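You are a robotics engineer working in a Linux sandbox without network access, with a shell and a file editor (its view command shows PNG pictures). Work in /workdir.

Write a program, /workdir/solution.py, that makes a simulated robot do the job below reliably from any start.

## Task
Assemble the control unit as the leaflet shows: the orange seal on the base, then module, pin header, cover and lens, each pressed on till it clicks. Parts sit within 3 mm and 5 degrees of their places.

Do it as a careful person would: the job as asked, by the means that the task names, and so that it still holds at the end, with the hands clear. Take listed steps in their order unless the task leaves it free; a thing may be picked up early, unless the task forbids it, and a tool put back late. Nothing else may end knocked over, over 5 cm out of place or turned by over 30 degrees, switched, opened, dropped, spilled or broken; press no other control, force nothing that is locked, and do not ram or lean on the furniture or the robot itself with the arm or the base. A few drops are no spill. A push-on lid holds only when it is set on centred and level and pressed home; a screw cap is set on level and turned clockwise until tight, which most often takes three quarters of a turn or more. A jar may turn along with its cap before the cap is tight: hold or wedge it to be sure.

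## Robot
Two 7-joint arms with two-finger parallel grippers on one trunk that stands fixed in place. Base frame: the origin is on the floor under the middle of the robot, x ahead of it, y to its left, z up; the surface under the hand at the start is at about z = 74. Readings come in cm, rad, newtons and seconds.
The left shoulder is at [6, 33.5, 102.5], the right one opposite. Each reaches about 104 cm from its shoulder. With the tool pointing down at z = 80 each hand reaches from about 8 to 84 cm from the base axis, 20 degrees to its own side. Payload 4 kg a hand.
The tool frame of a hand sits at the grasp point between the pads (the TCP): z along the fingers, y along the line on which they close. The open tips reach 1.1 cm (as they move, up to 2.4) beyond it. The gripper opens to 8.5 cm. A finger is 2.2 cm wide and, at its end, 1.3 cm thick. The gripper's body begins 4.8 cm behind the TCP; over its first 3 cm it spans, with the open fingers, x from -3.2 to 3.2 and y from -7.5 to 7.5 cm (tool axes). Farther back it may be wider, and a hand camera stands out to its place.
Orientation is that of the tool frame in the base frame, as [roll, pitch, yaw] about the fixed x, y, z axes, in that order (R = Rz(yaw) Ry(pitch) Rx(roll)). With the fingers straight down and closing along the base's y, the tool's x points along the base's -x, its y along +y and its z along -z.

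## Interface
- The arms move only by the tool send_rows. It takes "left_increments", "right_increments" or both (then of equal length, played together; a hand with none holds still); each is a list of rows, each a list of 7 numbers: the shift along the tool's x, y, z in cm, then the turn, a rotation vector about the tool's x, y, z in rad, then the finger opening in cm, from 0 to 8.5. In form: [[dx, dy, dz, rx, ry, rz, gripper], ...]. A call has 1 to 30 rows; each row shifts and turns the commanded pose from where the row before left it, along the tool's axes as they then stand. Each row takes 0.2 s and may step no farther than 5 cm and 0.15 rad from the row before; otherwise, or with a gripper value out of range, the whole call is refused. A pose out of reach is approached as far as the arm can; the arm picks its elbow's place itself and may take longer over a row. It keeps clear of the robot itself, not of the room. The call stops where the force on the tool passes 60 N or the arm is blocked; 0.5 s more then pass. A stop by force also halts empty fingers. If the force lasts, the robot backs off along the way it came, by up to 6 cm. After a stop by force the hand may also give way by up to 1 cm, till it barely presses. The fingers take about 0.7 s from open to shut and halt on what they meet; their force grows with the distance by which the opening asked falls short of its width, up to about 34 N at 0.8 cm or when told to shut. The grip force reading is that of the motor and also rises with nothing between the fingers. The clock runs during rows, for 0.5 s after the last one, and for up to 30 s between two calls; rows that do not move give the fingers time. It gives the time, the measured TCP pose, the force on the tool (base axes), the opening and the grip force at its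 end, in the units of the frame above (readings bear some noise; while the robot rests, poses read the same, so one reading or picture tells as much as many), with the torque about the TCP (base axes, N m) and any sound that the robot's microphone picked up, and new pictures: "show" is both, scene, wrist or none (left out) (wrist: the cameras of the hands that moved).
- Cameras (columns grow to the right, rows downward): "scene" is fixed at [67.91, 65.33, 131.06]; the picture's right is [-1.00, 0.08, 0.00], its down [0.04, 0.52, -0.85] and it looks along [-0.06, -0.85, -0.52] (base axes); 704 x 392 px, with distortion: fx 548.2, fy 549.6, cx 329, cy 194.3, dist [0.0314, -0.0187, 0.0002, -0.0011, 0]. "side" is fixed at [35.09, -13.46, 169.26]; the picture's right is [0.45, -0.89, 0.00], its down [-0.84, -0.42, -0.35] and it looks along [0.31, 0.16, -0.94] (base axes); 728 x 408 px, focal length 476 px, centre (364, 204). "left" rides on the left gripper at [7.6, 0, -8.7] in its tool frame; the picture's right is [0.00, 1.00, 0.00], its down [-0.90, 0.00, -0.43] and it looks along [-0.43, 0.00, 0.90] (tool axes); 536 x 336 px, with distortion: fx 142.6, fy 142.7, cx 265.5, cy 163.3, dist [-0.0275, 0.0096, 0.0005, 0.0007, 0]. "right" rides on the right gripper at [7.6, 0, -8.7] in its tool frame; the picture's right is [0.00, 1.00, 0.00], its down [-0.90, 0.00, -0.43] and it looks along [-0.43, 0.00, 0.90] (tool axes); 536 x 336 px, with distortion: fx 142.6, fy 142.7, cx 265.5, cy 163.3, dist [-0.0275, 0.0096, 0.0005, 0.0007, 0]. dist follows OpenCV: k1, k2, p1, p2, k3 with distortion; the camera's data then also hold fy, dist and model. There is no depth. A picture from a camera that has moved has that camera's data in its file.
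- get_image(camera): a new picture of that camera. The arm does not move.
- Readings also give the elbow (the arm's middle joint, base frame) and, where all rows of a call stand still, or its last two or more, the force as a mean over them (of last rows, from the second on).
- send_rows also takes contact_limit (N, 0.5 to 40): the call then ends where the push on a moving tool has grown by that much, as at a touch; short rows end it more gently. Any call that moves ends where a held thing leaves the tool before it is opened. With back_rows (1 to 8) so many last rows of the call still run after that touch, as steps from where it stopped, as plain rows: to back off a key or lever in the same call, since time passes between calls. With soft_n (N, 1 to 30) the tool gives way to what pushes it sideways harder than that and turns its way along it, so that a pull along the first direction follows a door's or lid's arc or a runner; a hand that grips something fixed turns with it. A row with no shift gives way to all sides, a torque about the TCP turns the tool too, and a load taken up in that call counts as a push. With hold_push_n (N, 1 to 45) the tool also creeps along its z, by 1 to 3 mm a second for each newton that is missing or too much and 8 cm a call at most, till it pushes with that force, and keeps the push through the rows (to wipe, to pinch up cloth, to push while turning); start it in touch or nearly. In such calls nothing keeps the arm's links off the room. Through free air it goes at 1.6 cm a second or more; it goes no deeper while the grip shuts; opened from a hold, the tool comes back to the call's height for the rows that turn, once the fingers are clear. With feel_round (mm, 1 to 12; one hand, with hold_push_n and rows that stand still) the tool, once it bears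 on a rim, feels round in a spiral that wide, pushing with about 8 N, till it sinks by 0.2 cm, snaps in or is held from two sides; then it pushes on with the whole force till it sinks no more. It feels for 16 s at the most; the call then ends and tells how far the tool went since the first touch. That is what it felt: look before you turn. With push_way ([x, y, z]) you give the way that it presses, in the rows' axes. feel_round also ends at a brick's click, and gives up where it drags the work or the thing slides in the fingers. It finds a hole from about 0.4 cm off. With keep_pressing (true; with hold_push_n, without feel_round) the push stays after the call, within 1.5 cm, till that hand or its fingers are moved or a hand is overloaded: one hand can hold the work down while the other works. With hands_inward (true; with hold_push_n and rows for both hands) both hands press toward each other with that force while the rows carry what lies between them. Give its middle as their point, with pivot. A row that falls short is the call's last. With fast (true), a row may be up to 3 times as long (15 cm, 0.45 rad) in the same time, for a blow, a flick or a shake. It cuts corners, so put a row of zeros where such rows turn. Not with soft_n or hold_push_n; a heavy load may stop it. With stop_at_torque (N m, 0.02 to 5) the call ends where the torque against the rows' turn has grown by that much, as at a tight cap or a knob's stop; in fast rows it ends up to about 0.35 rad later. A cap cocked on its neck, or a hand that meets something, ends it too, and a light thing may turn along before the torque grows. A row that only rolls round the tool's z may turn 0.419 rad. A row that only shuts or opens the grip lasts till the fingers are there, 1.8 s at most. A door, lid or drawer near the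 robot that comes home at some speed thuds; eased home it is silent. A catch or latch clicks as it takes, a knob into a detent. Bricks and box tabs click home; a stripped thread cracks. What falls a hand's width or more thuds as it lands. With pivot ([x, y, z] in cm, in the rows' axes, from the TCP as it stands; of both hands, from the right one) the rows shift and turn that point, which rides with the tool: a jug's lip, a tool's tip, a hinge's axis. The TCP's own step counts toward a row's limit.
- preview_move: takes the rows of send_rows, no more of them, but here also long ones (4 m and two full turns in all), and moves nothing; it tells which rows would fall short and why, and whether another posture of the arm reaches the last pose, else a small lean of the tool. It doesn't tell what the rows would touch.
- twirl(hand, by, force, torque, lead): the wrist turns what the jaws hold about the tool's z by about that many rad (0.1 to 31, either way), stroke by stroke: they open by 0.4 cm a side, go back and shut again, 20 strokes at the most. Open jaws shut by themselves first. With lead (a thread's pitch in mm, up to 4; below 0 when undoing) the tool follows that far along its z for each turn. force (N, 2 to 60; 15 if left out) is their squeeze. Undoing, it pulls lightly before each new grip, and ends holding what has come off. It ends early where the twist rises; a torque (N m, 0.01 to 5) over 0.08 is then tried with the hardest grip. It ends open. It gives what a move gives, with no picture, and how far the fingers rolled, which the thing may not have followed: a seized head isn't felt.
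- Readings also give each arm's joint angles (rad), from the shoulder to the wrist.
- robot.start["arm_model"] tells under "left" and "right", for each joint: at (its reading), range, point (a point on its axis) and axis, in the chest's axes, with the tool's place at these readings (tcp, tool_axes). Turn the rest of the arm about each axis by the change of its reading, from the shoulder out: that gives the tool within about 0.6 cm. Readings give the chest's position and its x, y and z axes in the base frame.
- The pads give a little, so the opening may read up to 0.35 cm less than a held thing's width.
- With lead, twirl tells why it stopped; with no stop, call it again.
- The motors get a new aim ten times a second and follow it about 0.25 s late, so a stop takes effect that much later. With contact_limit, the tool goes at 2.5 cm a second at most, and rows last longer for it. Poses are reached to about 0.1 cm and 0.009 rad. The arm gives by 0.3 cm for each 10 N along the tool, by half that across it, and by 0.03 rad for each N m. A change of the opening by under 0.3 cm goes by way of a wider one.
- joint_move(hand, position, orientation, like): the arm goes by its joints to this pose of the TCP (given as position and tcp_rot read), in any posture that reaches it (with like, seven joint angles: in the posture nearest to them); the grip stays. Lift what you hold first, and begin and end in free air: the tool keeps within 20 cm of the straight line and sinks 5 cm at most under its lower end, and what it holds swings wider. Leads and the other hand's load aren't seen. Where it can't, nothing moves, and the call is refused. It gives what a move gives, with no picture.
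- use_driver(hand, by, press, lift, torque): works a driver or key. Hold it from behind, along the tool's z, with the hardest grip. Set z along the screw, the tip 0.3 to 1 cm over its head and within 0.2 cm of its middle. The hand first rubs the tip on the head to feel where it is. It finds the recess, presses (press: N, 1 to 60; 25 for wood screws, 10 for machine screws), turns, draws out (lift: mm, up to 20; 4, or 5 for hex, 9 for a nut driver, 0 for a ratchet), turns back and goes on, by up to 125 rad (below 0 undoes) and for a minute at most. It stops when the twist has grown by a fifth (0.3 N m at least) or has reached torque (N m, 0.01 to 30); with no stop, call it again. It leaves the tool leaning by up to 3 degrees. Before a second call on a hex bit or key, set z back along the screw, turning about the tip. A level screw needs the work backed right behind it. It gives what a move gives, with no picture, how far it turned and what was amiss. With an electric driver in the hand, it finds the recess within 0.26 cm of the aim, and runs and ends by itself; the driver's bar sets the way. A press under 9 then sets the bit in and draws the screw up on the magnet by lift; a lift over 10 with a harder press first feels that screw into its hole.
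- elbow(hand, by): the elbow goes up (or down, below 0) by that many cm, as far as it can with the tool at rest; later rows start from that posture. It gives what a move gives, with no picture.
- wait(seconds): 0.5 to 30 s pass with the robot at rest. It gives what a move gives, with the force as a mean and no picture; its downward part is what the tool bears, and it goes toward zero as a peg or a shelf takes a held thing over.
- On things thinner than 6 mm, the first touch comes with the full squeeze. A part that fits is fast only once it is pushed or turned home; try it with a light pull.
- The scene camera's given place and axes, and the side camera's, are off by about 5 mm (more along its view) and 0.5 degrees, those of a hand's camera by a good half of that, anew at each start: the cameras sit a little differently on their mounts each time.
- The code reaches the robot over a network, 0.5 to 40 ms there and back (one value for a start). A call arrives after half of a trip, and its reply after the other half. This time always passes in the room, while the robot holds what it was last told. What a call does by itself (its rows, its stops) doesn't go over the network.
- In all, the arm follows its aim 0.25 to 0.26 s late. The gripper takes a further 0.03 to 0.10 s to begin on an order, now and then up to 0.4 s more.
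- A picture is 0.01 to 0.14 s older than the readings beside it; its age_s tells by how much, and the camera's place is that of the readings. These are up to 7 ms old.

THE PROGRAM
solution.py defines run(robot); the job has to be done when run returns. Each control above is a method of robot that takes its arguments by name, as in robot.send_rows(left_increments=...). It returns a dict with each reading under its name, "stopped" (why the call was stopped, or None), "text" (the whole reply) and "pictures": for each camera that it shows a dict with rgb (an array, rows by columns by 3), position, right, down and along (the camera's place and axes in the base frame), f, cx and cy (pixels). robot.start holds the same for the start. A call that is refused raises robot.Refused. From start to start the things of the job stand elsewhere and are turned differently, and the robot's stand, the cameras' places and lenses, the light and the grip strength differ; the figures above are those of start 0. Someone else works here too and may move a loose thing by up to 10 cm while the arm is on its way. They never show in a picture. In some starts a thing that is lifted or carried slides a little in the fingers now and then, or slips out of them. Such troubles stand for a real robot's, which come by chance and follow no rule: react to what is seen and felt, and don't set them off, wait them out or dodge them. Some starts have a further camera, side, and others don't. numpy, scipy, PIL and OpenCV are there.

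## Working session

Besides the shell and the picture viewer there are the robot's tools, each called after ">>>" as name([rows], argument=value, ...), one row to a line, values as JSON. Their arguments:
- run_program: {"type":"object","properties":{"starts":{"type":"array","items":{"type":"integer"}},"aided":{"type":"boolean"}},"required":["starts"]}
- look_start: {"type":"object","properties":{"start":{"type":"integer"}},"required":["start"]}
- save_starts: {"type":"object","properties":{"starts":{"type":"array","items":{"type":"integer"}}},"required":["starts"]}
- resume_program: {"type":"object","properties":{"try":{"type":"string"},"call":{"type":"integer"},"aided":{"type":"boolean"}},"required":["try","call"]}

Start 0 reads:
time_s: 0.0
left_position: [51.61, 17.08, 101.66]
left_tcp_rot: [3.141, 0.0, 3.141]
left_ft_force: [-0.3, 0.4, -0.3]
left_torque: [0.03, 0.03, 0.01]
left_opening: 8.52
left_gripper_force: 0.0
left_joint angles: [-0.033, 0.51, -0.602, 1.372, 0.288, 1.347, 2.567]
left_elbow: [26.07, 34.18, 139.49]
right_position: [46.14, -28.73, 104.59]
right_tcp_rot: [3.142, 0.0, 3.14]
right_ft_force: [-0.7, -0.1, 0.6]
right_torque: [0.02, 0.02, -0.03]
right_opening: 8.52
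right_gripper_force: 0.2
right_joint angles: [-0.742, 0.635, -1.468, 1.557, 0.632, 1.52, 2.402]
right_elbow: [23.1, -50.29, 136.71]
chest position: [0.02, -0.01, 102.48]
chest axes: [[1.0, -0.0002, 0.0], [0.0002, 1.0, 0.0], [0.0, 0.0, 1.0]]
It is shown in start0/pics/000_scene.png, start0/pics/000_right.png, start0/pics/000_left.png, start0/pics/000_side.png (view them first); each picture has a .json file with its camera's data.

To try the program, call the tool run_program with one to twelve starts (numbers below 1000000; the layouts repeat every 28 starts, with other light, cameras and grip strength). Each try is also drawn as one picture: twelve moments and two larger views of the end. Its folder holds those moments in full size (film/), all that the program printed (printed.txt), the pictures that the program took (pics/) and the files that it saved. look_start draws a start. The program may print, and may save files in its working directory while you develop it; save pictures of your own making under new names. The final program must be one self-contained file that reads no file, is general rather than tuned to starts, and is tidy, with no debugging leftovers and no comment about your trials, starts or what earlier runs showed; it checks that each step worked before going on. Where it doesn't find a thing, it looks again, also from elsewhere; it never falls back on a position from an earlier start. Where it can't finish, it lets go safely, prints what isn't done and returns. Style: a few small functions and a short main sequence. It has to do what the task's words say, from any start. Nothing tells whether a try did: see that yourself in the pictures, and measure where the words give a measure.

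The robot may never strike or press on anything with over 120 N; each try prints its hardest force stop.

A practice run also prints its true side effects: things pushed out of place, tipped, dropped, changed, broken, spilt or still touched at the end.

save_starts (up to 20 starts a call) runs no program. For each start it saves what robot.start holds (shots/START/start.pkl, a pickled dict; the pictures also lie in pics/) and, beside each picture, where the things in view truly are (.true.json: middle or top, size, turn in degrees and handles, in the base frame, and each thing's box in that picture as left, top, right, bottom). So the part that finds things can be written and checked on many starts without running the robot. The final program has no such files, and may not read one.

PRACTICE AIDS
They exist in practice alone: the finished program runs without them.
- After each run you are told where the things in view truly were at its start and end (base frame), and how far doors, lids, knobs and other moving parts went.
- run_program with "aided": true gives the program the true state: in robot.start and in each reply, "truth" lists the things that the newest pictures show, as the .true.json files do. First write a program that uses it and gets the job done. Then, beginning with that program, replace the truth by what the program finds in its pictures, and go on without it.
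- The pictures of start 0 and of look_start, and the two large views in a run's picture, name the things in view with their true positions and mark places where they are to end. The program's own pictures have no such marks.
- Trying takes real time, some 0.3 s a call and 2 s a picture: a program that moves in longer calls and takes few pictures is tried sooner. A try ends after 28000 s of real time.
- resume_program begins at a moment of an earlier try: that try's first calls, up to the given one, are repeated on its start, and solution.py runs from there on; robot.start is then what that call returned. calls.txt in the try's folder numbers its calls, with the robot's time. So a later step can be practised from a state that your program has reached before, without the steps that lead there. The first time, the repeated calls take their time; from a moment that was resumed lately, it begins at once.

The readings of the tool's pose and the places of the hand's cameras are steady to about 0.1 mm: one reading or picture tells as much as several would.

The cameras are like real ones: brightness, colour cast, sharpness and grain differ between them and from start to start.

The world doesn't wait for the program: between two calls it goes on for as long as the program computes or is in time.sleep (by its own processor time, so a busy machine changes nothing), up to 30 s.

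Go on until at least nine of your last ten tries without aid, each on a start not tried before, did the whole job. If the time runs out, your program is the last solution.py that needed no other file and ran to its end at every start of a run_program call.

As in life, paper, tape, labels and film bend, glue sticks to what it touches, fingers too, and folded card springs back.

```bash
cd /workdir; ls -laR . | head -50; for f in start0/pics/*.json; do echo $f; cat $f; echo; done; nproc; free -g; python3 -V; pip list 2>/dev/null
```

```text
.:
total 16
drwxr-xr-x  4 agent agent 4096 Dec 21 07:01 .
drwxr-xr-x 22 root  root  4096 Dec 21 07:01 ..
drwxr-xr-x  2 agent agent 4096 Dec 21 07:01 pics
drwxr-xr-x  3 agent agent 4096 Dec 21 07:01 start0

./pics:
total 8
drwxr-xr-x 2 agent agent 4096 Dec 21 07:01 .
drwxr-xr-x 4 agent agent 4096 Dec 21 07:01 ..

./start0:
total 12
drwxr-xr-x 3 agent agent 4096 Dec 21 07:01 .
drwxr-xr-x 4 agent agent 4096 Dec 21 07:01 ..
drwxr-xr-x 2 agent agent 4096 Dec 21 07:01 pics

./start0/pics:
total 1168
drwxr-xr-x 2 agent agent   4096 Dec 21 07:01 .
drwxr-xr-x 3 agent agent   4096 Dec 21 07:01 ..
-rw-r--r-- 1 agent agent    269 Jan  1  1970 000_left.json
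-rw-r--r-- 1 agent agent 214893 Jan  1  1970 000_left.png
-rw-r--r-- 1 agent agent    272 Jan  1  1970 000_right.json
-rw-r--r-- 1 agent agent 204845 Jan  1  1970 000_right.png
-rw-r--r-- 1 agent agent    275 Jan  1  1970 000_scene.json
-rw-r--r-- 1 agent agent 355484 Jan  1  1970 000_scene.png
-rw-r--r-- 1 agent agent    197 Jan  1  1970 000_side.json
-rw-r--r-- 1 agent agent 385855 Jan  1  1970 000_side.png
start0/pics/000_left.json
{"position": [43.88, 17.03, 110.33], "right": [0.0, 1.0, -0.0007], "down": [0.9023, 0.0003, 0.4311], "along": [0.4311, -0.0006, -0.9023], "f": 142.6, "cx": 265.5, "cy": 163.3, "fy": 142.7, "dist": [-0.0275, 0.0096, 0.0005, 0.0007, 0], "model": "radial", "age_s": 0.026}
start0/pics/000_right.json
{"position": [38.42, -28.68, 113.32], "right": [0.0007, 1.0, -0.0004], "down": [0.902, -0.0005, 0.4317], "along": [0.4317, -0.0007, -0.902], "f": 142.6, "cx": 265.5, "cy": 163.3, "fy": 142.7, "dist": [-0.0275, 0.0096, 0.0005, 0.0007, 0], "model": "radial", "age_s": 0.024}
start0/pics/000_scene.json
{"position": [67.91, 65.33, 131.06], "right": [-0.9971, 0.0756, 0.0], "down": [0.0395, 0.5212, -0.8525], "along": [-0.0645, -0.8501, -0.5227], "f": 548.2, "cx": 329.0, "cy": 194.3, "fy": 549.6, "dist": [0.0314, -0.0187, 0.0002, -0.0011, 0], "model": "radial", "age_s": 0.087}
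start0/pics/000_side.json
{"position": [35.09, -13.46, 169.26], "right": [0.4515, -0.8923, 0.0], "down": [-0.8368, -0.4234, -0.3471], "along": [0.3097, 0.1567, -0.9378], "f": 475.9, "cx": 364.0, "cy": 204.0, "age_s": 0.057}
2
               total        used        free      shared  buff/cache   available
Mem:               3           0           3           0           0           3
Swap:              0           0           0
Python 3.13.15
```

View /workdir/start0/pics/000_scene.png

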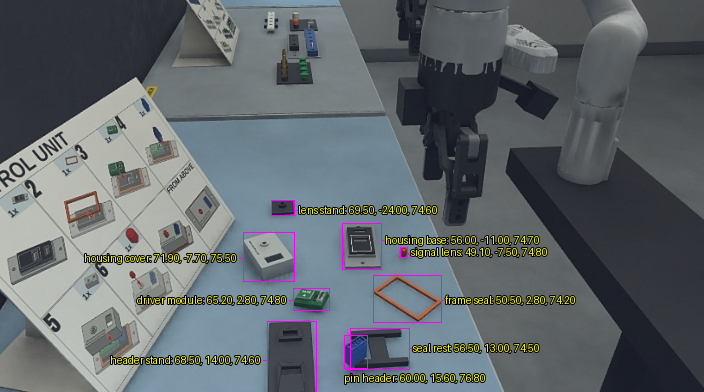

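View /workdir/start0/pics/000_side.png

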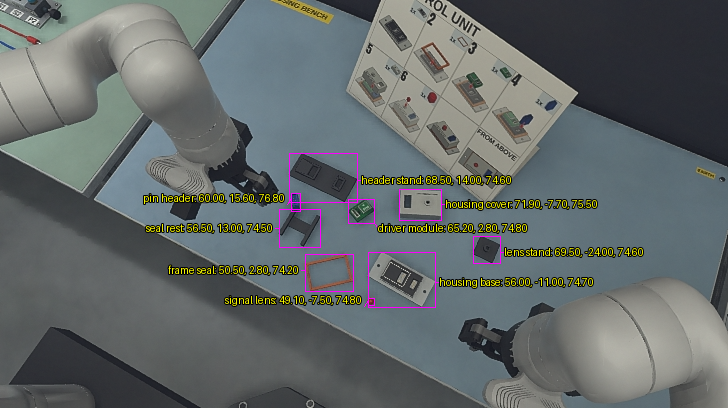

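View /workdir/start0/pics/000_left.png

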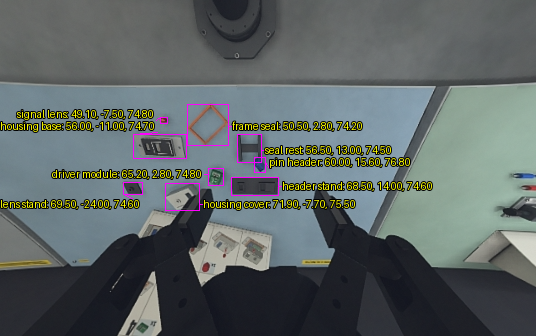

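View /workdir/start0/pics/000_right.png

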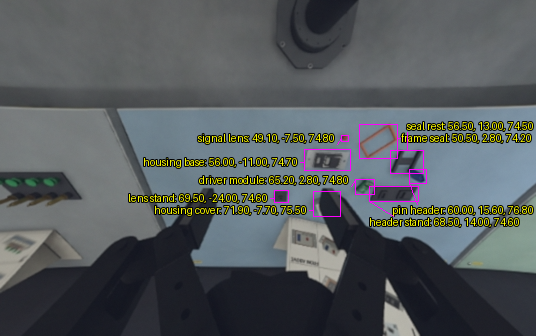

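>>> save_starts(starts=[0,1,2,3,4,5,6,7,8,9,10,11,12,13])

```text
shots/0: start.pkl, pics/000_scene.true.json, pics/000_right.true.json, pics/000_left.true.json, pics/000_side.true.json
shots/1: start.pkl, pics/000_scene.true.json, pics/000_right.true.json, pics/000_left.true.json, pics/000_side.true.json
shots/2: start.pkl, pics/000_scene.true.json, pics/000_right.true.json, pics/000_left.true.json, pics/000_side.true.json
shots/3: start.pkl, pics/000_scene.true.json, pics/000_right.true.json, pics/000_left.true.json, pics/000_side.true.json
shots/4: start.pkl, pics/000_scene.true.json, pics/000_right.true.json, pics/000_left.true.json, pics/000_side.true.json
shots/5: start.pkl, pics/000_scene.true.json, pics/000_right.true.json, pics/000_left.true.json, pics/000_side.true.json
shots/6: start.pkl, pics/000_scene.true.json, pics/000_right.true.json, pics/000_left.true.json, pics/000_side.true.json
shots/7: start.pkl, pics/000_scene.true.json, pics/000_right.true.json, pics/000_left.true.json, pics/000_side.true.json
shots/8: start.pkl, pics/000_scene.true.json, pics/000_right.true.json, pics/000_left.true.json, pics/000_side.true.json
shots/9: start.pkl, pics/000_scene.true.json, pics/000_right.true.json, pics/000_left.true.json, pics/000_side.true.json
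shots/10: start.pkl, pics/000_scene.true.json, pics/000_right.true.json, pics/000_left.true.json, pics/000_side.true.json
shots/11: start.pkl, pics/000_scene.true.json, pics/000_right.true.json, pics/000_left.true.json, pics/000_side.true.json
shots/12: start.pkl, pics/000_scene.true.json, pics/000_right.true.json, pics/000_left.true.json, pics/000_side.true.json
shots/13: start.pkl, pics/000_scene.true.json, pics/000_right.true.json, pics/000_left.true.json, pics/000_side.true.json
```

```bash
cd /workdir; ls -R shots | head -40; cat shots/0/*/*.true.json shots/0/*.true.json 2>/dev/null | head -150; python3 -c "
import numpy, scipy, cv2, PIL; print(numpy.__version__, scipy.__version__, cv2.__version__, PIL.__version__)"; python3 -c "import matplotlib; print(matplotlib.__version__)"; python3 -c "import torch"; python3 -c "import sklearn"; which gcc g++ cc
```

```text
shots:
0
1
10
11
12
13
2
3
4
5
6
7
8
9

shots/0:
pics
start.pkl

shots/0/pics:
000_left.json
000_left.png
000_left.true.json
000_right.json
000_right.png
000_right.true.json
000_scene.json
000_scene.png
000_scene.true.json
000_side.json
000_side.png
000_side.true.json

shots/1:
pics
start.pkl

shots/1/pics:
000_left.json
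{"time_s": 0.0, "things": [{"name": "housing base", "centre": [56.0, -11.0, 74.7], "size": [12.4, 5.9, 1.5], "yaw": -93.0, "tilt": 0, "foot_top_z": [74.0, 75.5], "box": [133, 134, 186, 158]}, {"name": "frame seal", "centre": [50.5, 2.8, 74.2], "size": [8.8, 5.8, 0.4], "yaw": 130.0, "tilt": 0, "foot_top_z": [74.0, 74.4], "box": [187, 104, 228, 145]}, {"name": "driver module", "centre": [65.2, 2.8, 74.8], "size": [4.6, 3.2, 1.8], "yaw": 156.0, "tilt": 8, "foot_top_z": [73.6, 76.1], "box": [208, 168, 223, 185]}, {"name": "pin header", "centre": [60.0, 15.6, 76.8], "size": [1.4, 2.8, 3.6], "yaw": 126.0, "tilt": 0, "foot_top_z": [75.0, 78.6], "box": [254, 157, 265, 172]}, {"name": "housing cover", "centre": [71.9, -7.7, 75.5], "size": [8.5, 5.5, 3.0], "yaw": 113.0, "tilt": 0, "foot_top_z": [74.0, 77.0], "box": [165, 183, 199, 210]}, {"name": "signal lens", "centre": [49.1, -7.5, 74.8], "size": [1.3, 1.3, 1.7], "yaw": -137.0, "tilt": 0, "foot_top_z": [74.0, 75.7], "box": [160, 117, 167, 123]}, {"name": "seal rest", "centre": [56.5, 13.0, 74.5], "size": [6.0, 7.2, 1.0], "yaw": -90.0, "tilt": 0, "foot_top_z": [74.0, 75.0], "box": [237, 134, 261, 162]}, {"name": "header stand", "centre": [68.5, 14.0, 74.6], "size": [14.0, 6.0, 1.2], "yaw": -90.0, "tilt": 0, "foot_top_z": [74.0, 75.2], "box": [231, 177, 278, 195]}, {"name": "lens stand", "centre": [69.5, -24.0, 74.6], "size": [4.4, 4.4, 1.3], "yaw": -90.0, "tilt": 0, "foot_top_z": [74.0, 75.3], "box": [123, 182, 142, 194]}]}{"time_s": 0.0, "things": [{"name": "housing base", "centre": [56.0, -11.0, 74.7], "size": [12.4, 5.9, 1.5], "yaw": -93.0, "tilt": 0, "foot_top_z": [74.0, 75.5], "box": [304, 149, 350, 170]}, {"name": "frame seal", "centre": [50.5, 2.8, 74.2], "size": [8.8, 5.8, 0.4], "yaw": 130.0, "tilt": 0, "foot_top_z": [74.0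, 74.4], "box": [359, 124, 397, 158]}, {"name": "driver module", "centre": [65.2, 2.8, 74.8], "size": [4.6, 3.2, 1.8], "yaw": 156.0, "tilt": 8, "foot_top_z": [73.6, 76.1], "box": [355, 179, 374, 194]}, {"name": "pin header", "centre": [60.0, 15.6, 76.8], "size": [1.4, 2.8, 3.6], "yaw": 126.0, "tilt": 0, "foot_top_z": [75.0, 78.6], "box": [409, 169, 426, 183]}, {"name": "housing cover", "centre": [71.9, -7.7, 75.5], "size": [8.5, 5.5, 3.0], "yaw": 113.0, "tilt": 0, "foot_top_z": [74.0, 77.0], "box": [313, 191, 340, 216]}, {"name": "signal lens", "centre": [49.1, -7.5, 74.8], "size": [1.3, 1.3, 1.7], "yaw": -137.0, "tilt": 0, "foot_top_z": [74.0, 75.7], "box": [341, 135, 348, 141]}, {"name": "seal rest", "centre": [56.5, 13.0, 74.5], "size": [6.0, 7.2, 1.0], "yaw": -90.0, "tilt": 0, "foot_top_z": [74.0, 75.0], "box": [390, 150, 423, 173]}, {"name": "header stand", "centre": [68.5, 14.0, 74.6], "size": [14.0, 6.0, 1.2], "yaw": -90.0, "tilt": 0, "foot_top_z": [74.0, 75.2], "box": [369, 186, 418, 201]}, {"name": "lens stand", "centre": [69.5, -24.0, 74.6], "size": [4.4, 4.4, 1.3], "yaw": -90.0, "tilt": 0, "foot_top_z": [74.0, 75.3], "box": [274, 190, 288, 202]}]}{"time_s": 0.0, "things": [{"name": "housing base", "centre": [56.0, -11.0, 74.7], "size": [12.4, 5.9, 1.5], "yaw": -93.0, "tilt": 0, "foot_top_z": [74.0, 75.5], "box": [342, 223, 381, 269]}, {"name": "frame seal", "centre": [50.5, 2.8, 74.2], "size": [8.8, 5.8, 0.4], "yaw": 130.0, "tilt": 0, "foot_top_z": [74.0, 74.4], "box": [373, 275, 441, 322]}, {"name": "driver module", "centre": [65.2, 2.8, 74.8], "size": [4.6, 3.2, 1.8], "yaw": 156.0, "tilt": 8, "foot_top_z": [73.6, 76.1], "box": [293, 288, 329, 310]}, {"name": "pin header", "centre": [60.0, 15.6, 76.8], "size": [1.4, 2.8, 3.6], "yaw": 126.0, "tilt": 0, "foot_top_z":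 [75.0, 78.6], "box": [344, 335, 367, 368]}, {"name": "housing cover", "centre": [71.9, -7.7, 75.5], "size": [8.5, 5.5, 3.0], "yaw": 113.0, "tilt": 0, "foot_top_z": [74.0, 77.0], "box": [243, 232, 294, 281]}, {"name": "signal lens", "centre": [49.1, -7.5, 74.8], "size": [1.3, 1.3, 1.7], "yaw": -137.0, "tilt": 0, "foot_top_z": [74.0, 75.7], "box": [400, 247, 407, 257]}, {"name": "seal rest", "centre": [56.5, 13.0, 74.5], "size": [6.0, 7.2, 1.0], "yaw": -90.0, "tilt": 0, "foot_top_z": [74.0, 75.0], "box": [350, 328, 409, 369]}, {"name": "header stand", "centre": [68.5, 14.0, 74.6], "size": [14.0, 6.0, 1.2], "yaw": -90.0, "tilt": 0, "foot_top_z": [74.0, 75.2], "box": [267, 321, 316, 403]}, {"name": "lens stand", "centre": [69.5, -24.0, 74.6], "size": [4.4, 4.4, 1.3], "yaw": -90.0, "tilt": 0, "foot_top_z": [74.0, 75.3], "box": [271, 200, 294, 215]}]}{"time_s": 0.0, "things": [{"name": "housing base", "centre": [56.0, -11.0, 74.7], "size": [12.4, 5.9, 1.5], "yaw": -93.0, "tilt": 0, "foot_top_z": [74.0, 75.5], "box": [368, 252, 435, 307]}, {"name": "frame seal", "centre": [50.5, 2.8, 74.2], "size": [8.8, 5.8, 0.4], "yaw": 130.0, "tilt": 0, "foot_top_z": [74.0, 74.4], "box": [305, 254, 353, 291]}, {"name": "driver module", "centre": [65.2, 2.8, 74.8], "size": [4.6, 3.2, 1.8], "yaw": 156.0, "tilt": 8, "foot_top_z": [73.6, 76.1], "box": [348, 199, 374, 223]}, {"name": "pin header", "centre": [60.0, 15.6, 76.8], "size": [1.4, 2.8, 3.6], "yaw": 126.0, "tilt": 0, "foot_top_z": [75.0, 78.6], "box": [291, 193, 300, 211]}, {"name": "housing cover", "centre": [71.9, -7.7, 75.5], "size": [8.5, 5.5, 3.0], "yaw": 113.0, "tilt": 0, "foot_top_z": [74.0, 77.0], "box": [399, 189, 441, 220]}, {"name": "signal lens", "centre": [49.1, -7.5, 74.8], "size": [1.3, 1.3, 1.7], "yaw": -137.0, "tilt": 0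, "foot_top_z": [74.0, 75.7], "box": [368, 298, 374, 305]}, {"name": "seal rest", "centre": [56.5, 13.0, 74.5], "size": [6.0, 7.2, 1.0], "yaw": -90.0, "tilt": 0, "foot_top_z": [74.0, 75.0], "box": [279, 209, 320, 247]}, {"name": "header stand", "centre": [68.5, 14.0, 74.6], "size": [14.0, 6.0, 1.2], "yaw": -90.0, "tilt": 0, "foot_top_z": [74.0, 75.2], "box": [289, 153, 357, 202]}, {"name": "lens stand", "centre": [69.5, -24.0, 74.6], "size": [4.4, 4.4, 1.3], "yaw": -90.0, "tilt": 0, "foot_top_z": [74.0, 75.3], "box": [473, 236, 500, 263]}]}2.3.5 1.16.1 4.12.0 12.3.0Traceback (most recent call last):
  File "<string>", line 1, in <module>
    import matplotlib; print(matplotlib.__version__)
    ^^^^^^^^^^^^^^^^^
ModuleNotFoundError: No module named 'matplotlib'
Traceback (most recent call last):
  File "<string>", line 1, in <module>
    import torch
ModuleNotFoundError: No module named 'torch'
Traceback (most recent call last):
  File "<string>", line 1, in <module>
    import sklearn
ModuleNotFoundError: No module named 'sklearn'
which: no gcc in (/usr/local/sbin:/usr/local/bin:/usr/sbin:/usr/bin:/sbin:/bin)
which: no g++ in (/usr/local/sbin:/usr/local/bin:/usr/sbin:/usr/bin:/sbin:/bin)
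which: no cc in (/usr/local/sbin:/usr/local/bin:/usr/sbin:/usr/bin:/sbin:/bin)
```

>>> save_starts(starts=[14,15,16,17,18,19,20,21,22,23,24,25,26,27])

```text
shots/14: start.pkl, pics/000_scene.true.json, pics/000_right.true.json, pics/000_left.true.json, pics/000_side.true.json
shots/15: start.pkl, pics/000_scene.true.json, pics/000_right.true.json, pics/000_left.true.json, pics/000_side.true.json
shots/16: start.pkl, pics/000_scene.true.json, pics/000_right.true.json, pics/000_left.true.json, pics/000_side.true.json
shots/17: start.pkl, pics/000_scene.true.json, pics/000_right.true.json, pics/000_left.true.json, pics/000_side.true.json
shots/18: start.pkl, pics/000_scene.true.json, pics/000_right.true.json, pics/000_left.true.json, pics/000_side.true.json
shots/19: start.pkl, pics/000_scene.true.json, pics/000_right.true.json, pics/000_left.true.json, pics/000_side.true.json
shots/20: start.pkl, pics/000_scene.true.json, pics/000_right.true.json, pics/000_left.true.json, pics/000_side.true.json
shots/21: start.pkl, pics/000_scene.true.json, pics/000_right.true.json, pics/000_left.true.json, pics/000_side.true.json
shots/22: start.pkl, pics/000_scene.true.json, pics/000_right.true.json, pics/000_left.true.json, pics/000_side.true.json
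shots/23: start.pkl, pics/000_scene.true.json, pics/000_right.true.json, pics/000_left.true.json, pics/000_side.true.json
shots/24: start.pkl, pics/000_scene.true.json, pics/000_right.true.json, pics/000_left.true.json, pics/000_side.true.json
shots/25: start.pkl, pics/000_scene.true.json, pics/000_right.true.json, pics/000_left.true.json, pics/000_side.true.json
shots/26: start.pkl, pics/000_scene.true.json, pics/000_right.true.json, pics/000_left.true.json, pics/000_side.true.json
shots/27: start.pkl, pics/000_scene.true.json, pics/000_right.true.json, pics/000_left.true.json, pics/000_side.true.json
```

```bash
cd /workdir; cat > tab.py <<'E'
import json,glob,pickle,sys,os
for s in sorted(int(x) for x in os.listdir('shots')):
    th={}
    for f in glob.glob(f'shots/{s}/pics/*.true.json'):
        for t in json.load(open(f))['things']: th[t['name']]=t
    st=pickle.load(open(f'shots/{s}/start.pkl','rb'))
    print('==',s,list(st['pictures']),st['left_position'],st['right_position'],st['chest position'])
    for n,t in th.items(): print('  ',n.ljust(14),t['centre'],t['size'],t['yaw'],t['tilt'],t['foot_top_z'],{k:v for k,v in t.items() if k not in('name','centre','size','yaw','tilt','foot_top_z','box')})
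E
python3 tab.py | head -150; python3 -c "
import pickle
st=pickle.load(open('shots/0/start.pkl','rb'))
for k,v in st.items():
    if k!='pictures': print(k,v)
print({k:(v if k!='rgb' else v.shape) for k,v in st['pictures']['left'].items()})
"
```

```text
== 0 ['scene', 'right', 'left', 'side'] [51.61, 17.08, 101.66] [46.14, -28.73, 104.59] [0.02, -0.01, 102.48]
   housing base   [56.0, -11.0, 74.7] [12.4, 5.9, 1.5] -93.0 0 [74.0, 75.5] {}
   frame seal     [50.5, 2.8, 74.2] [8.8, 5.8, 0.4] 130.0 0 [74.0, 74.4] {}
   driver module  [65.2, 2.8, 74.8] [4.6, 3.2, 1.8] 156.0 8 [73.6, 76.1] {}
   pin header     [60.0, 15.6, 76.8] [1.4, 2.8, 3.6] 126.0 0 [75.0, 78.6] {}
   housing cover  [71.9, -7.7, 75.5] [8.5, 5.5, 3.0] 113.0 0 [74.0, 77.0] {}
   signal lens    [49.1, -7.5, 74.8] [1.3, 1.3, 1.7] -137.0 0 [74.0, 75.7] {}
   seal rest      [56.5, 13.0, 74.5] [6.0, 7.2, 1.0] -90.0 0 [74.0, 75.0] {}
   header stand   [68.5, 14.0, 74.6] [14.0, 6.0, 1.2] -90.0 0 [74.0, 75.2] {}
   lens stand     [69.5, -24.0, 74.6] [4.4, 4.4, 1.3] -90.0 0 [74.0, 75.3] {}
== 1 ['scene', 'right', 'left', 'side'] [52.02, 15.65, 104.02] [49.16, -23.2, 104.03] [-0.02, -0.02, 102.47]
   housing base   [56.8, -9.0, 74.7] [12.4, 5.9, 1.5] -112.0 0 [74.0, 75.5] {}
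   frame seal     [59.3, 22.5, 74.9] [8.8, 5.8, 0.4] -87.0 9 [74.0, 75.9] {}
   driver module  [63.3, 4.7, 74.8] [4.6, 3.2, 1.8] -54.0 8 [73.6, 76.1] {}
   pin header     [73.2, 2.5, 75.8] [1.4, 2.8, 3.6] -35.0 0 [74.0, 77.5] {}
   housing cover  [48.2, 7.1, 75.5] [8.5, 5.5, 3.0] -139.0 0 [74.0, 77.0] {}
   signal lens    [68.4, -5.3, 74.8] [1.3, 1.3, 1.7] 40.0 0 [74.0, 75.7] {}
   seal rest      [55.7, 24.7, 74.5] [6.0, 7.2, 1.0] -96.0 0 [74.0, 75.0] {}
   header stand   [68.5, 24.0, 74.6] [14.0, 6.0, 1.2] -90.0 0 [74.0, 75.2] {}
   lens stand     [69.5, -14.0, 74.6] [4.4, 4.4, 1.3] -90.0 0 [74.0, 75.3] {}
== 2 ['scene', 'right', 'left', 'side'] [48.11, 25.28, 100.15] [48.21, -25.17, 104.27] [0.01, -0.0, 102.48]
   housing base   [48.8, 6.2, 74.7] [12.4, 5.9, 1.5] 42.0 0 [74.0, 75.5] {}
   frame seal     [67.8, 26.2, 74.5] [8.8, 5.8, 0.4] 86.0 5 [74.0, 75.1] {}
   driver module  [65.3, 16.2, 75.0] [4.6, 3.2, 1.8] -89.0 3 [74.0, 76.0] {}
   pin header     [53.9, -9.1, 75.8] [1.4, 2.8, 3.6] -119.0 0 [74.0, 77.5] {}
   housing cover  [67.6, -30.9, 75.5] [8.5, 5.5, 3.0] 52.0 0 [74.0, 77.0] {}
   signal lens    [66.3, -12.0, 74.8] [1.3, 1.3, 1.7] -106.0 0 [74.0, 75.7] {}
   seal rest      [51.5, 18.0, 74.5] [6.0, 7.2, 1.0] -90.0 0 [74.0, 75.0] {}
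   header stand   [62.1, 24.3, 74.6] [14.0, 6.0, 1.2] -81.0 0 [74.0, 75.2] {}
   lens stand     [64.5, -19.0, 74.6] [4.4, 4.4, 1.3] -90.0 0 [74.0, 75.3] {}
== 3 ['scene', 'right', 'left', 'side'] [53.38, 10.09, 98.35] [48.78, -39.39, 99.5] [-0.0, -0.01, 102.49]
   housing base   [45.8, -23.9, 74.7] [12.4, 5.9, 1.5] 1.0 0 [74.0, 75.5] {}
   frame seal     [49.8, 25.7, 74.2] [8.8, 5.8, 0.4] 60.0 0 [74.0, 74.4] {}
   driver module  [49.0, 2.2, 74.8] [4.6, 3.2, 1.8] -27.0 8 [73.6, 76.1] {}
   pin header     [50.4, -4.5, 75.8] [1.4, 2.8, 3.6] -6.0 0 [74.0, 77.5] {}
   housing cover  [57.8, -11.3, 75.5] [8.5, 5.5, 3.0] 158.0 0 [74.0, 77.0] {}
   signal lens    [69.7, -25.7, 74.8] [1.3, 1.3, 1.7] 97.0 0 [74.0, 75.7] {}
   seal rest      [51.5, 13.0, 74.5] [6.0, 7.2, 1.0] -90.0 0 [74.0, 75.0] {}
   header stand   [63.5, 14.0, 74.6] [14.0, 6.0, 1.2] -90.0 0 [74.0, 75.2] {}
   lens stand     [64.5, -24.0, 74.6] [4.4, 4.4, 1.3] -90.0 0 [74.0, 75.3] {}
   control unit leaflet [89.2, 0.0, 87.3] [42.0, 19.3, 26.5] -88.0 0 [74.0, 100.5] {}
== 4 ['scene', 'right', 'left', 'side'] [44.78, 10.46, 107.54] [48.69, -24.18, 102.93] [0.01, -0.0, 102.49]
   housing base   [71.0, -6.4, 74.7] [12.4, 5.9, 1.5] -118.0 0 [74.0, 75.5] {}
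   frame seal     [57.7, 26.0, 74.2] [8.8, 5.8, 0.4] -121.0 0 [74.0, 74.4] {}
   driver module  [72.2, 5.0, 75.3] [4.6, 3.2, 1.8] -10.0 12 [73.9, 76.7] {}
   pin header     [58.2, -1.5, 75.8] [1.4, 2.8, 3.6] 111.0 0 [74.0, 77.5] {}
   housing cover  [54.5, -28.5, 75.5] [8.5, 5.5, 3.0] -47.0 0 [74.0, 77.0] {}
   signal lens    [57.8, -17.1, 74.8] [1.3, 1.3, 1.7] -1.0 0 [74.0, 75.7] {}
   seal rest      [56.5, 8.0, 74.5] [6.0, 7.2, 1.0] -90.0 0 [74.0, 75.0] {}
   lens stand     [69.5, -29.0, 74.6] [4.4, 4.4, 1.3] -90.0 0 [74.0, 75.3] {}
   header stand   [68.5, 9.0, 74.6] [14.0, 6.0, 1.2] -90.0 0 [74.0, 75.2] {}
== 5 ['scene', 'right', 'left', 'side'] [44.95, 9.72, 108.6] [56.74, -44.3, 99.96] [0.01, -0.01, 102.48]
   housing base   [49.5, -6.7, 74.7] [12.4, 5.9, 1.5] -93.0 0 [74.0, 75.5] {}
   frame seal     [65.2, 20.4, 74.9] [8.8, 5.8, 0.4] 131.0 8 [74.0, 75.8] {}
   driver module  [64.3, -0.2, 74.8] [4.6, 3.2, 1.8] 85.0 8 [73.6, 76.1] {}
   pin header     [73.3, -5.3, 75.8] [1.4, 2.8, 3.6] 83.0 0 [74.0, 77.5] {}
   housing cover  [55.4, -29.9, 75.5] [8.5, 5.5, 3.0] -94.0 0 [74.0, 77.0] {}
   signal lens    [59.7, -1.7, 74.8] [1.3, 1.3, 1.7] 159.0 0 [74.0, 75.7] {}
   seal rest      [56.5, 18.0, 74.5] [6.0, 7.2, 1.0] -90.0 0 [74.0, 75.0] {}
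   lens stand     [69.5, -19.0, 74.6] [4.4, 4.4, 1.3] -90.0 0 [74.0, 75.3] {}
   header stand   [71.0, 16.5, 74.6] [14.0, 6.0, 1.2] -81.0 0 [74.0, 75.2] {}
== 6 ['scene', 'right', 'left', 'side'] [52.12, 26.4, 100.71] [43.64, -14.48, 107.15] [0.01, -0.01, 102.46]
   housing base   [57.9, -5.2, 74.7] [12.4, 5.9, 1.5] 177.0 0 [74.0, 75.5] {}
   frame seal     [58.7, 23.6, 74.2] [8.8, 5.8, 0.4] 163.0 0 [74.0, 74.4] {}
   driver module  [49.3, 11.3, 74.8] [4.6, 3.2, 1.8] 91.0 8 [73.6, 76.1] {}
   pin header     [67.7, -13.2, 75.8] [1.4, 2.8, 3.6] -87.0 0 [74.0, 77.5] {}
   housing cover  [75.3, -4.2, 75.5] [8.5, 5.5, 3.0] -133.0 0 [74.0, 77.0] {}
   signal lens    [54.0, -16.3, 74.8] [1.3, 1.3, 1.7] -62.0 0 [74.0, 75.7] {}
   seal rest      [56.5, 13.0, 74.5] [6.0, 7.2, 1.0] -90.0 0 [74.0, 75.0] {}
   header stand   [68.5, 14.0, 74.6] [14.0, 6.0, 1.2] -90.0 0 [74.0, 75.2] {}
   lens stand     [69.5, -24.0, 74.6] [4.4, 4.4, 1.3] -90.0 0 [74.0, 75.3] {}
== 7 ['scene', 'right', 'left', 'side'] [48.81, 23.89, 102.93] [52.47, -13.98, 99.72] [-0.0, -0.01, 102.48]
   housing base   [54.6, 8.3, 74.7] [12.4, 5.9, 1.5] -11.0 0 [74.0, 75.5] {}
   frame seal     [69.1, 2.8, 74.2] [8.8, 5.8, 0.4] -127.0 0 [74.0, 74.4] {}
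   driver module  [49.3, 18.9, 74.8] [4.6, 3.2, 1.8] -135.0 8 [73.6, 76.1] {}
   pin header     [61.4, -6.9, 75.8] [1.4, 2.8, 3.6] 123.0 0 [74.0, 77.5] {}
   housing cover  [51.4, -18.8, 75.5] [8.5, 5.5, 3.0] 37.0 0 [74.0, 77.0] {}
   signal lens    [59.6, -1.1, 74.8] [1.3, 1.3, 1.7] 87.0 0 [74.0, 75.7] {}
   seal rest      [56.5, 18.0, 74.5] [6.0, 7.2, 1.0] -90.0 0 [74.0, 75.0] {}
   lens stand     [69.5, -19.0, 74.6] [4.4, 4.4, 1.3] -90.0 0 [74.0, 75.3] {}
   header stand   [68.5, 19.0, 74.6] [14.0, 6.0, 1.2] -90.0 0 [74.0, 75.2] {}
   control unit leaflet [88.9, 6.2, 87.3] [42.0, 19.3, 26.5] -87.0 0 [74.0, 100.5] {}
== 8 ['scene', 'right', 'left', 'side'] [53.02, 11.87, 101.71] [48.45, -24.63, 103.98] [-0.01, 0.01, 102.48]
   housing base   [58.6, -24.5, 74.7] [12.4, 5.9, 1.5] 10.0 0 [74.0, 75.5] {}
   frame seal     [60.3, 13.6, 75.1] [8.8, 5.8, 0.4] -36.0 10 [74.0, 76.2] {}
   driver module  [61.3, 28.8, 74.8] [4.6, 3.2, 1.8] -139.0 8 [73.6, 76.1] {}
   pin header     [60.9, -7.8, 75.8] [1.4, 2.8, 3.6] -112.0 0 [74.0, 77.5] {}
   housing cover  [67.5, -5.4, 75.5] [8.5, 5.5, 3.0] -99.0 0 [74.0, 77.0] {}
   signal lens    [74.2, -3.9, 74.8] [1.3, 1.3, 1.7] 152.0 0 [74.0, 75.7] {}
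   seal rest      [56.6, 14.5, 74.5] [6.0, 7.2, 1.0] -92.0 0 [74.0, 75.0] {}
   header stand   [73.5, 14.0, 74.6] [14.0, 6.0, 1.2] -90.0 0 [74.0, 75.2] {}
   lens stand     [74.5, -24.0, 74.6] [4.4, 4.4, 1.3] -90.0 0 [74.0, 75.3] {}
== 9 ['scene', 'right', 'left', 'side'] [51.36, 33.98, 99.9] [45.19, -8.58, 105.08] [0.0, -0.01, 102.46]
   housing base   [52.9, 10.5, 74.7] [12.4, 5.9, 1.5] -59.0 0 [74.0, 75.5] {}
   frame seal     [53.1, 24.8, 74.2] [8.8, 5.8, 0.4] -81.0 0 [74.0, 74.4] {}
   driver module  [64.6, 7.3, 74.8] [4.6, 3.2, 1.8] 107.0 8 [73.6, 76.1] {}
   pin header     [73.0, 40.8, 75.8] [1.4, 2.8, 3.6] 112.0 0 [74.0, 77.5] {}
   housing cover  [77.9, 1.8, 75.5] [8.5, 5.5, 3.0] 17.0 0 [74.0, 77.0] {}
   signal lens    [56.7, -3.8, 74.8] [1.3, 1.3, 1.7] -3.0 0 [74.0, 75.7] {}
   seal rest      [61.5, 28.0, 74.5] [6.0, 7.2, 1.0] -90.0 0 [74.0, 75.0] {}
   header stand   [73.5, 29.0, 74.6] [14.0, 6.0, 1.2] -90.0 0 [74.0, 75.2] {}
   lens stand     [74.5, -9.0, 74.6] [4.4, 4.4, 1.3] -90.0 0 [74.0, 75.3] {}
== 10 ['scene', 'right', 'left', 'side'] [41.54, 19.71, 107.63] [50.3, -20.61, 97.82] [-0.01, 0.01, 102.47]
   housing base   [66.5, -1.0, 74.7] [12.4, 5.9, 1.5] 166.0 0 [74.0, 75.5] {}
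   frame seal     [53.0, -8.9, 74.2] [8.8, 5.8, 0.4] -48.0 0 [74.0, 74.4] {}
   driver module  [61.7, 28.5, 74.8] [4.6, 3.2, 1.8] -174.0 8 [73.6, 76.1] {}
   pin header     [58.9, 21.3, 75.8] [1.4, 2.8, 3.6] 171.0 0 [74.0, 77.5] {}
   housing cover  [55.8, -24.2, 75.5] [8.5, 5.5, 3.0] 168.0 0 [74.0, 77.0] {}
   signal lens    [61.8, -35.7, 74.8] [1.3, 1.3, 1.7] 137.0 0 [74.0, 75.7] {}
   lens stand     [69.5, -24.0, 74.6] [4.4, 4.4, 1.3] -90.0 0 [74.0, 75.3] {}
   seal rest      [56.5, 13.0, 74.5] [6.0, 7.2, 1.0] -90.0 0 [74.0, 75.0] {}
   header stand   [68.5, 14.0, 74.6] [14.0, 6.0, 1.2] -90.0 0 [74.0, 75.2] {}
== 11 ['scene', 'right', 'left', 'side'] [53.25, 33.06, 99.22] [51.62, -16.94, 104.09] [0.0, 0.01, 102.48]
   housing base   [61.0, 3.6, 74.7] [12.4, 5.9, 1.5] -174.0 0 [74.0, 75.5] {}
   frame seal     [47.7, 7.1, 74.2] [8.8, 5.8, 0.4] 118.0 0 [74.0, 74.4] {}
   driver module  [46.8, 29.6, 74.8] [4.6, 3.2, 1.8] -44.0 8 [73.6, 76.1] {}
   pin header     [69.2, 39.6, 75.8] [1.4, 2.8, 3.6] -53.0 0 [74.0, 77.5] {}
   housing cover  [59.3, -7.0, 75.5] [8.5, 5.5, 3.0] 95.0 0 [74.0, 77.0] {}
   signal lens    [64.1, 15.5, 74.8] [1.3, 1.3, 1.7] -63.0 0 [74.0, 75.7] {}
   seal rest      [56.5, 28.0, 74.5] [6.0, 7.2, 1.0] -90.0 0 [74.0, 75.0] {}
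   header stand   [68.5, 29.0, 74.6] [14.0, 6.0, 1.2] -90.0 0 [74.0, 75.2] {}
   lens stand     [69.5, -9.0, 74.6] [4.4, 4.4, 1.3] -90.0 0 [74.0, 75.3] {}
   control unit leaflet [88.5, 13.0, 87.3] [42.0, 19.3, 26.5] -84.0 0 [74.0, 100.5] {}
== 12 ['scene', 'right', 'left', 'side'] [49.11, 23.25, 97.85] [48.4, -24.71, 102.79] [0.0, 0.01, 102.48]
   housing base   [65.7, -7.7, 74.7] [12.4, 5.9, 1.5] 5.0 0 [74.0, 75.5] {}
   frame seal     [62.3, -17.2, 74.2] [8.8, 5.8, 0.4] -157.0 0 [74.0, 74.4] {}
   driver module  [72.1, 12.0, 75.4] [4.6, 3.2, 1.8] 32.0 22 [73.7, 77.1] {}
   pin header     [76.2, 0.1, 75.8] [1.4, 2.8, 3.6] -173.0 0 [74.0, 77.5] {}
   housing cover  [51.0, -2.4, 75.5] [8.5, 5.5, 3.0] -140.0 0 [74.0, 77.0] {}
   signal lens    [62.7, -34.9, 74.8] [1.3, 1.3, 1.7] -161.0 0 [74.0, 75.7] {}
   seal rest      [56.5, 8.0, 74.5] [6.0, 7.2, 1.0] -90.0 0 [74.0, 75.0] {}
   header stand   [68.9, 12.3, 74.6] [14.0, 6.0, 1.2] -109.0 0 [74.0, 75.2] {}
   lens stand     [69.5, -29.0, 74.6] [4.4, 4.4, 1.3] -90.0 0 [74.0, 75.3] {}
== 13 ['scene', 'right', 'left', 'side'] [51.07, 18.55, 101.79] [41.59, -19.65, 108.69] [-0.0, 0.0, 102.47]
   housing base   [57.6, -7.2, 74.7] [12.4, 5.9, 1.5] 12.0 0 [74.0, 75.5] {}
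   frame seal     [52.7, -21.2, 74.2] [8.8, 5.8, 0.4] 76.0 0 [74.0, 74.4] {}
   driver module  [70.3, 23.1, 74.8] [4.6, 3.2, 1.8] -179.0 8 [73.6, 76.1] {}
   pin header     [70.0, 1.6, 74.7] [1.4, 2.8, 3.6] 93.0 90 [74.0, 75.4] {}
   housing cover  [60.5, -34.7, 75.5] [8.5, 5.5, 3.0] -140.0 0 [74.0, 77.0] {}
   signal lens    [50.8, 5.8, 74.8] [1.3, 1.3, 1.7] -143.0 0 [74.0, 75.7] {}
   seal rest      [51.5, 13.0, 74.5] [6.0, 7.2, 1.0] -90.0 0 [74.0, 75.0] {}
   header stand   [68.3, 11.2, 74.6] [14.0, 6.0, 1.2] -84.0 0 [74.0, 75.2] {}
   lens stand     [64.5, -24.0, 74.6] [4.4, 4.4, 1.3] -90.0 0 [74.0, 75.3] {}
== 14 ['scene', 'right', 'left', 'side'] [37.56, 1.97, 102.75] [56.35, -39.88, 98.46] [-0.01, -0.0, 102.49]
   housing base   [63.0, -12.4, 74.7] [12.4, 5.9, 1.5] 151.0 0 [74.0, 75.5] {}
   frame seal     [60.5, 22.9, 74.2] [8.8, 5.8, 0.4] -171.0 0 [74.0, 74.4] {}
   driver module  [74.3, -13.9, 74.8] [4.6, 3.2, 1.8] -116.0 8 [73.6, 76.1] {}
   pin header     [48.4, -0.1, 75.8] [1.4, 2.8, 3.6] -25.0 0 [74.0, 77.5] {}
   housing cover  [58.1, -32.2, 75.5] [8.5, 5.5, 3.0] -143.0 0 [74.0, 77.0] {}
   signal lens    [57.5, -25.1, 74.8] [1.3, 1.3, 1.7] 19.0 0 [74.0, 75.7] {}
stopped None
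text time_s: 0.0
left_position: [51.61, 17.08, 101.66]
left_tcp_rot: [3.141, 0.0, 3.141]
left_ft_force: [-0.3, 0.4, -0.3]
left_torque: [0.03, 0.03, 0.01]
left_opening: 8.52
left_gripper_force: 0.0
left_joint angles: [-0.033, 0.51, -0.602, 1.372, 0.288, 1.347, 2.567]
left_elbow: [26.07, 34.18, 139.49]
right_position: [46.14, -28.73, 104.59]
right_tcp_rot: [3.142, 0.0, 3.14]
right_ft_force: [-0.7, -0.1, 0.6]
right_torque: [0.02, 0.02, -0.03]
right_opening: 8.52
right_gripper_force: 0.2
right_joint angles: [-0.742, 0.635, -1.468, 1.557, 0.632, 1.52, 2.402]
right_elbow: [23.1, -50.29, 136.71]
chest position: [0.02, -0.01, 102.48]
chest axes: [[1.0, -0.0002, 0.0], [0.0002, 1.0, 0.0], [0.0, 0.0, 1.0]]
time_s 0.0
left_position [51.61, 17.08, 101.66]
left_tcp_rot [3.141, 0.0, 3.141]
left_ft_force [-0.3, 0.4, -0.3]
left_torque [0.03, 0.03, 0.01]
left_opening 8.52
left_gripper_force 0.0
left_joint angles [-0.033, 0.51, -0.602, 1.372, 0.288, 1.347, 2.567]
left_elbow [26.07, 34.18, 139.49]
right_position [46.14, -28.73, 104.59]
right_tcp_rot [3.142, 0.0, 3.14]
right_ft_force [-0.7, -0.1, 0.6]
right_torque [0.02, 0.02, -0.03]
right_opening 8.52
right_gripper_force 0.2
right_joint angles [-0.742, 0.635, -1.468, 1.557, 0.632, 1.52, 2.402]
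right_elbow [23.1, -50.29, 136.71]
chest position [0.02, -0.01, 102.48]
chest axes [[1.0, -0.0002, 0.0], [0.0002, 1.0, 0.0], [0.0, 0.0, 1.0]]
arm_model {'left': {'at': [-0.03229, 0.50911, -0.60301, 1.372, 0.28728, 1.34774, 2.56738], 'range': [[-3.05433, 3.05433], [-2.19911, 2.19911], [-3.05433, 3.05433], [0.03491, 2.53073], [-3.05433, 3.05433], [-2.04204, 2.04204], [-3.05433, 3.05433]], 'point': [[6.0, 33.0, -12.84], [5.98, 33.54, 0.0], [16.21, 34.51, 18.37], [26.16, 34.3, 36.92], [42.93, 22.73, 32.48], [51.6, 17.1, 30.14], [51.59, 17.08, 13.39]], 'axis': [[0.0, 0.0, -1.0], [-0.0323, 0.9995, 0.0], [0.4872, 0.0158, 0.8732], [0.4683, 0.8392, -0.2764], [0.8188, -0.5297, -0.2211], [0.5432, 0.8396, -0.0001], [0.0, -0.0001, -1.0]], 'slides': [False, False, False, False, False, False, False], 'tcp': [51.59, 17.08, -0.81], 'tool_axes': [[-1.0, 0.0001, 0.0], [0.0001, 1.0, -0.0001], [0.0, -0.0001, -1.0]]}, 'right': {'at': [-0.74089, 0.63478, -1.46852, 1.55753, 0.63198, 1.52001, 2.4014], 'range': [[-3.05433, 3.05433], [-2.19911, 2.19911], [-3.05433, 3.05433], [0.03491, 2.53073], [-3.05433, 3.05433], [-2.04204, 2.04204], [-3.05433, 3.05433]], 'point': [[6.0, -33.0, -12.84], [5.64, -33.4, 0.0], [14.41, -42.29, 16.94], [23.28, -50.31, 34.26], [38.33, -35.89, 33.59], [46.13, -28.75, 33.06], [46.13, -28.73, 16.32]], 'axis': [[0.0, 0.0, 1.0], [0.675, 0.7378, 0.0], [-0.4375, 0.4002, -0.8052], [-0.5221, 0.6161, 0.5898], [-0.7379, -0.6731, 0.0499], [-0.6739, 0.7388, -0.0002], [-0.0007, -0.0003, 1.0]], 'slides': [False, False, False, False, False, False, False], 'tcp': [46.14, -28.73, 2.11], 'tool_axes': [[-1.0, 0.0007, -0.0007], [0.0007, 1.0, 0.0003], [0.0007, 0.0003, -1.0]]}}
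{'position': array([ 43.88,  17.03, 110.33]), 'right': array([ 0.e+00,  1.e+00, -7.e-04]), 'down': array([9.023e-01, 3.000e-04, 4.311e-01]), 'along': array([ 4.311e-01, -6.000e-04, -9.023e-01]), 'f': 142.6, 'cx': 265.5, 'cy': 163.3, 'fy': 142.7, 'dist': array([-0.0275,  0.0096,  0.0005,  0.0007,  0.    ]), 'model': 'radial', 'age_s': 0.026, 'rgb': (336, 536, 3)}
```

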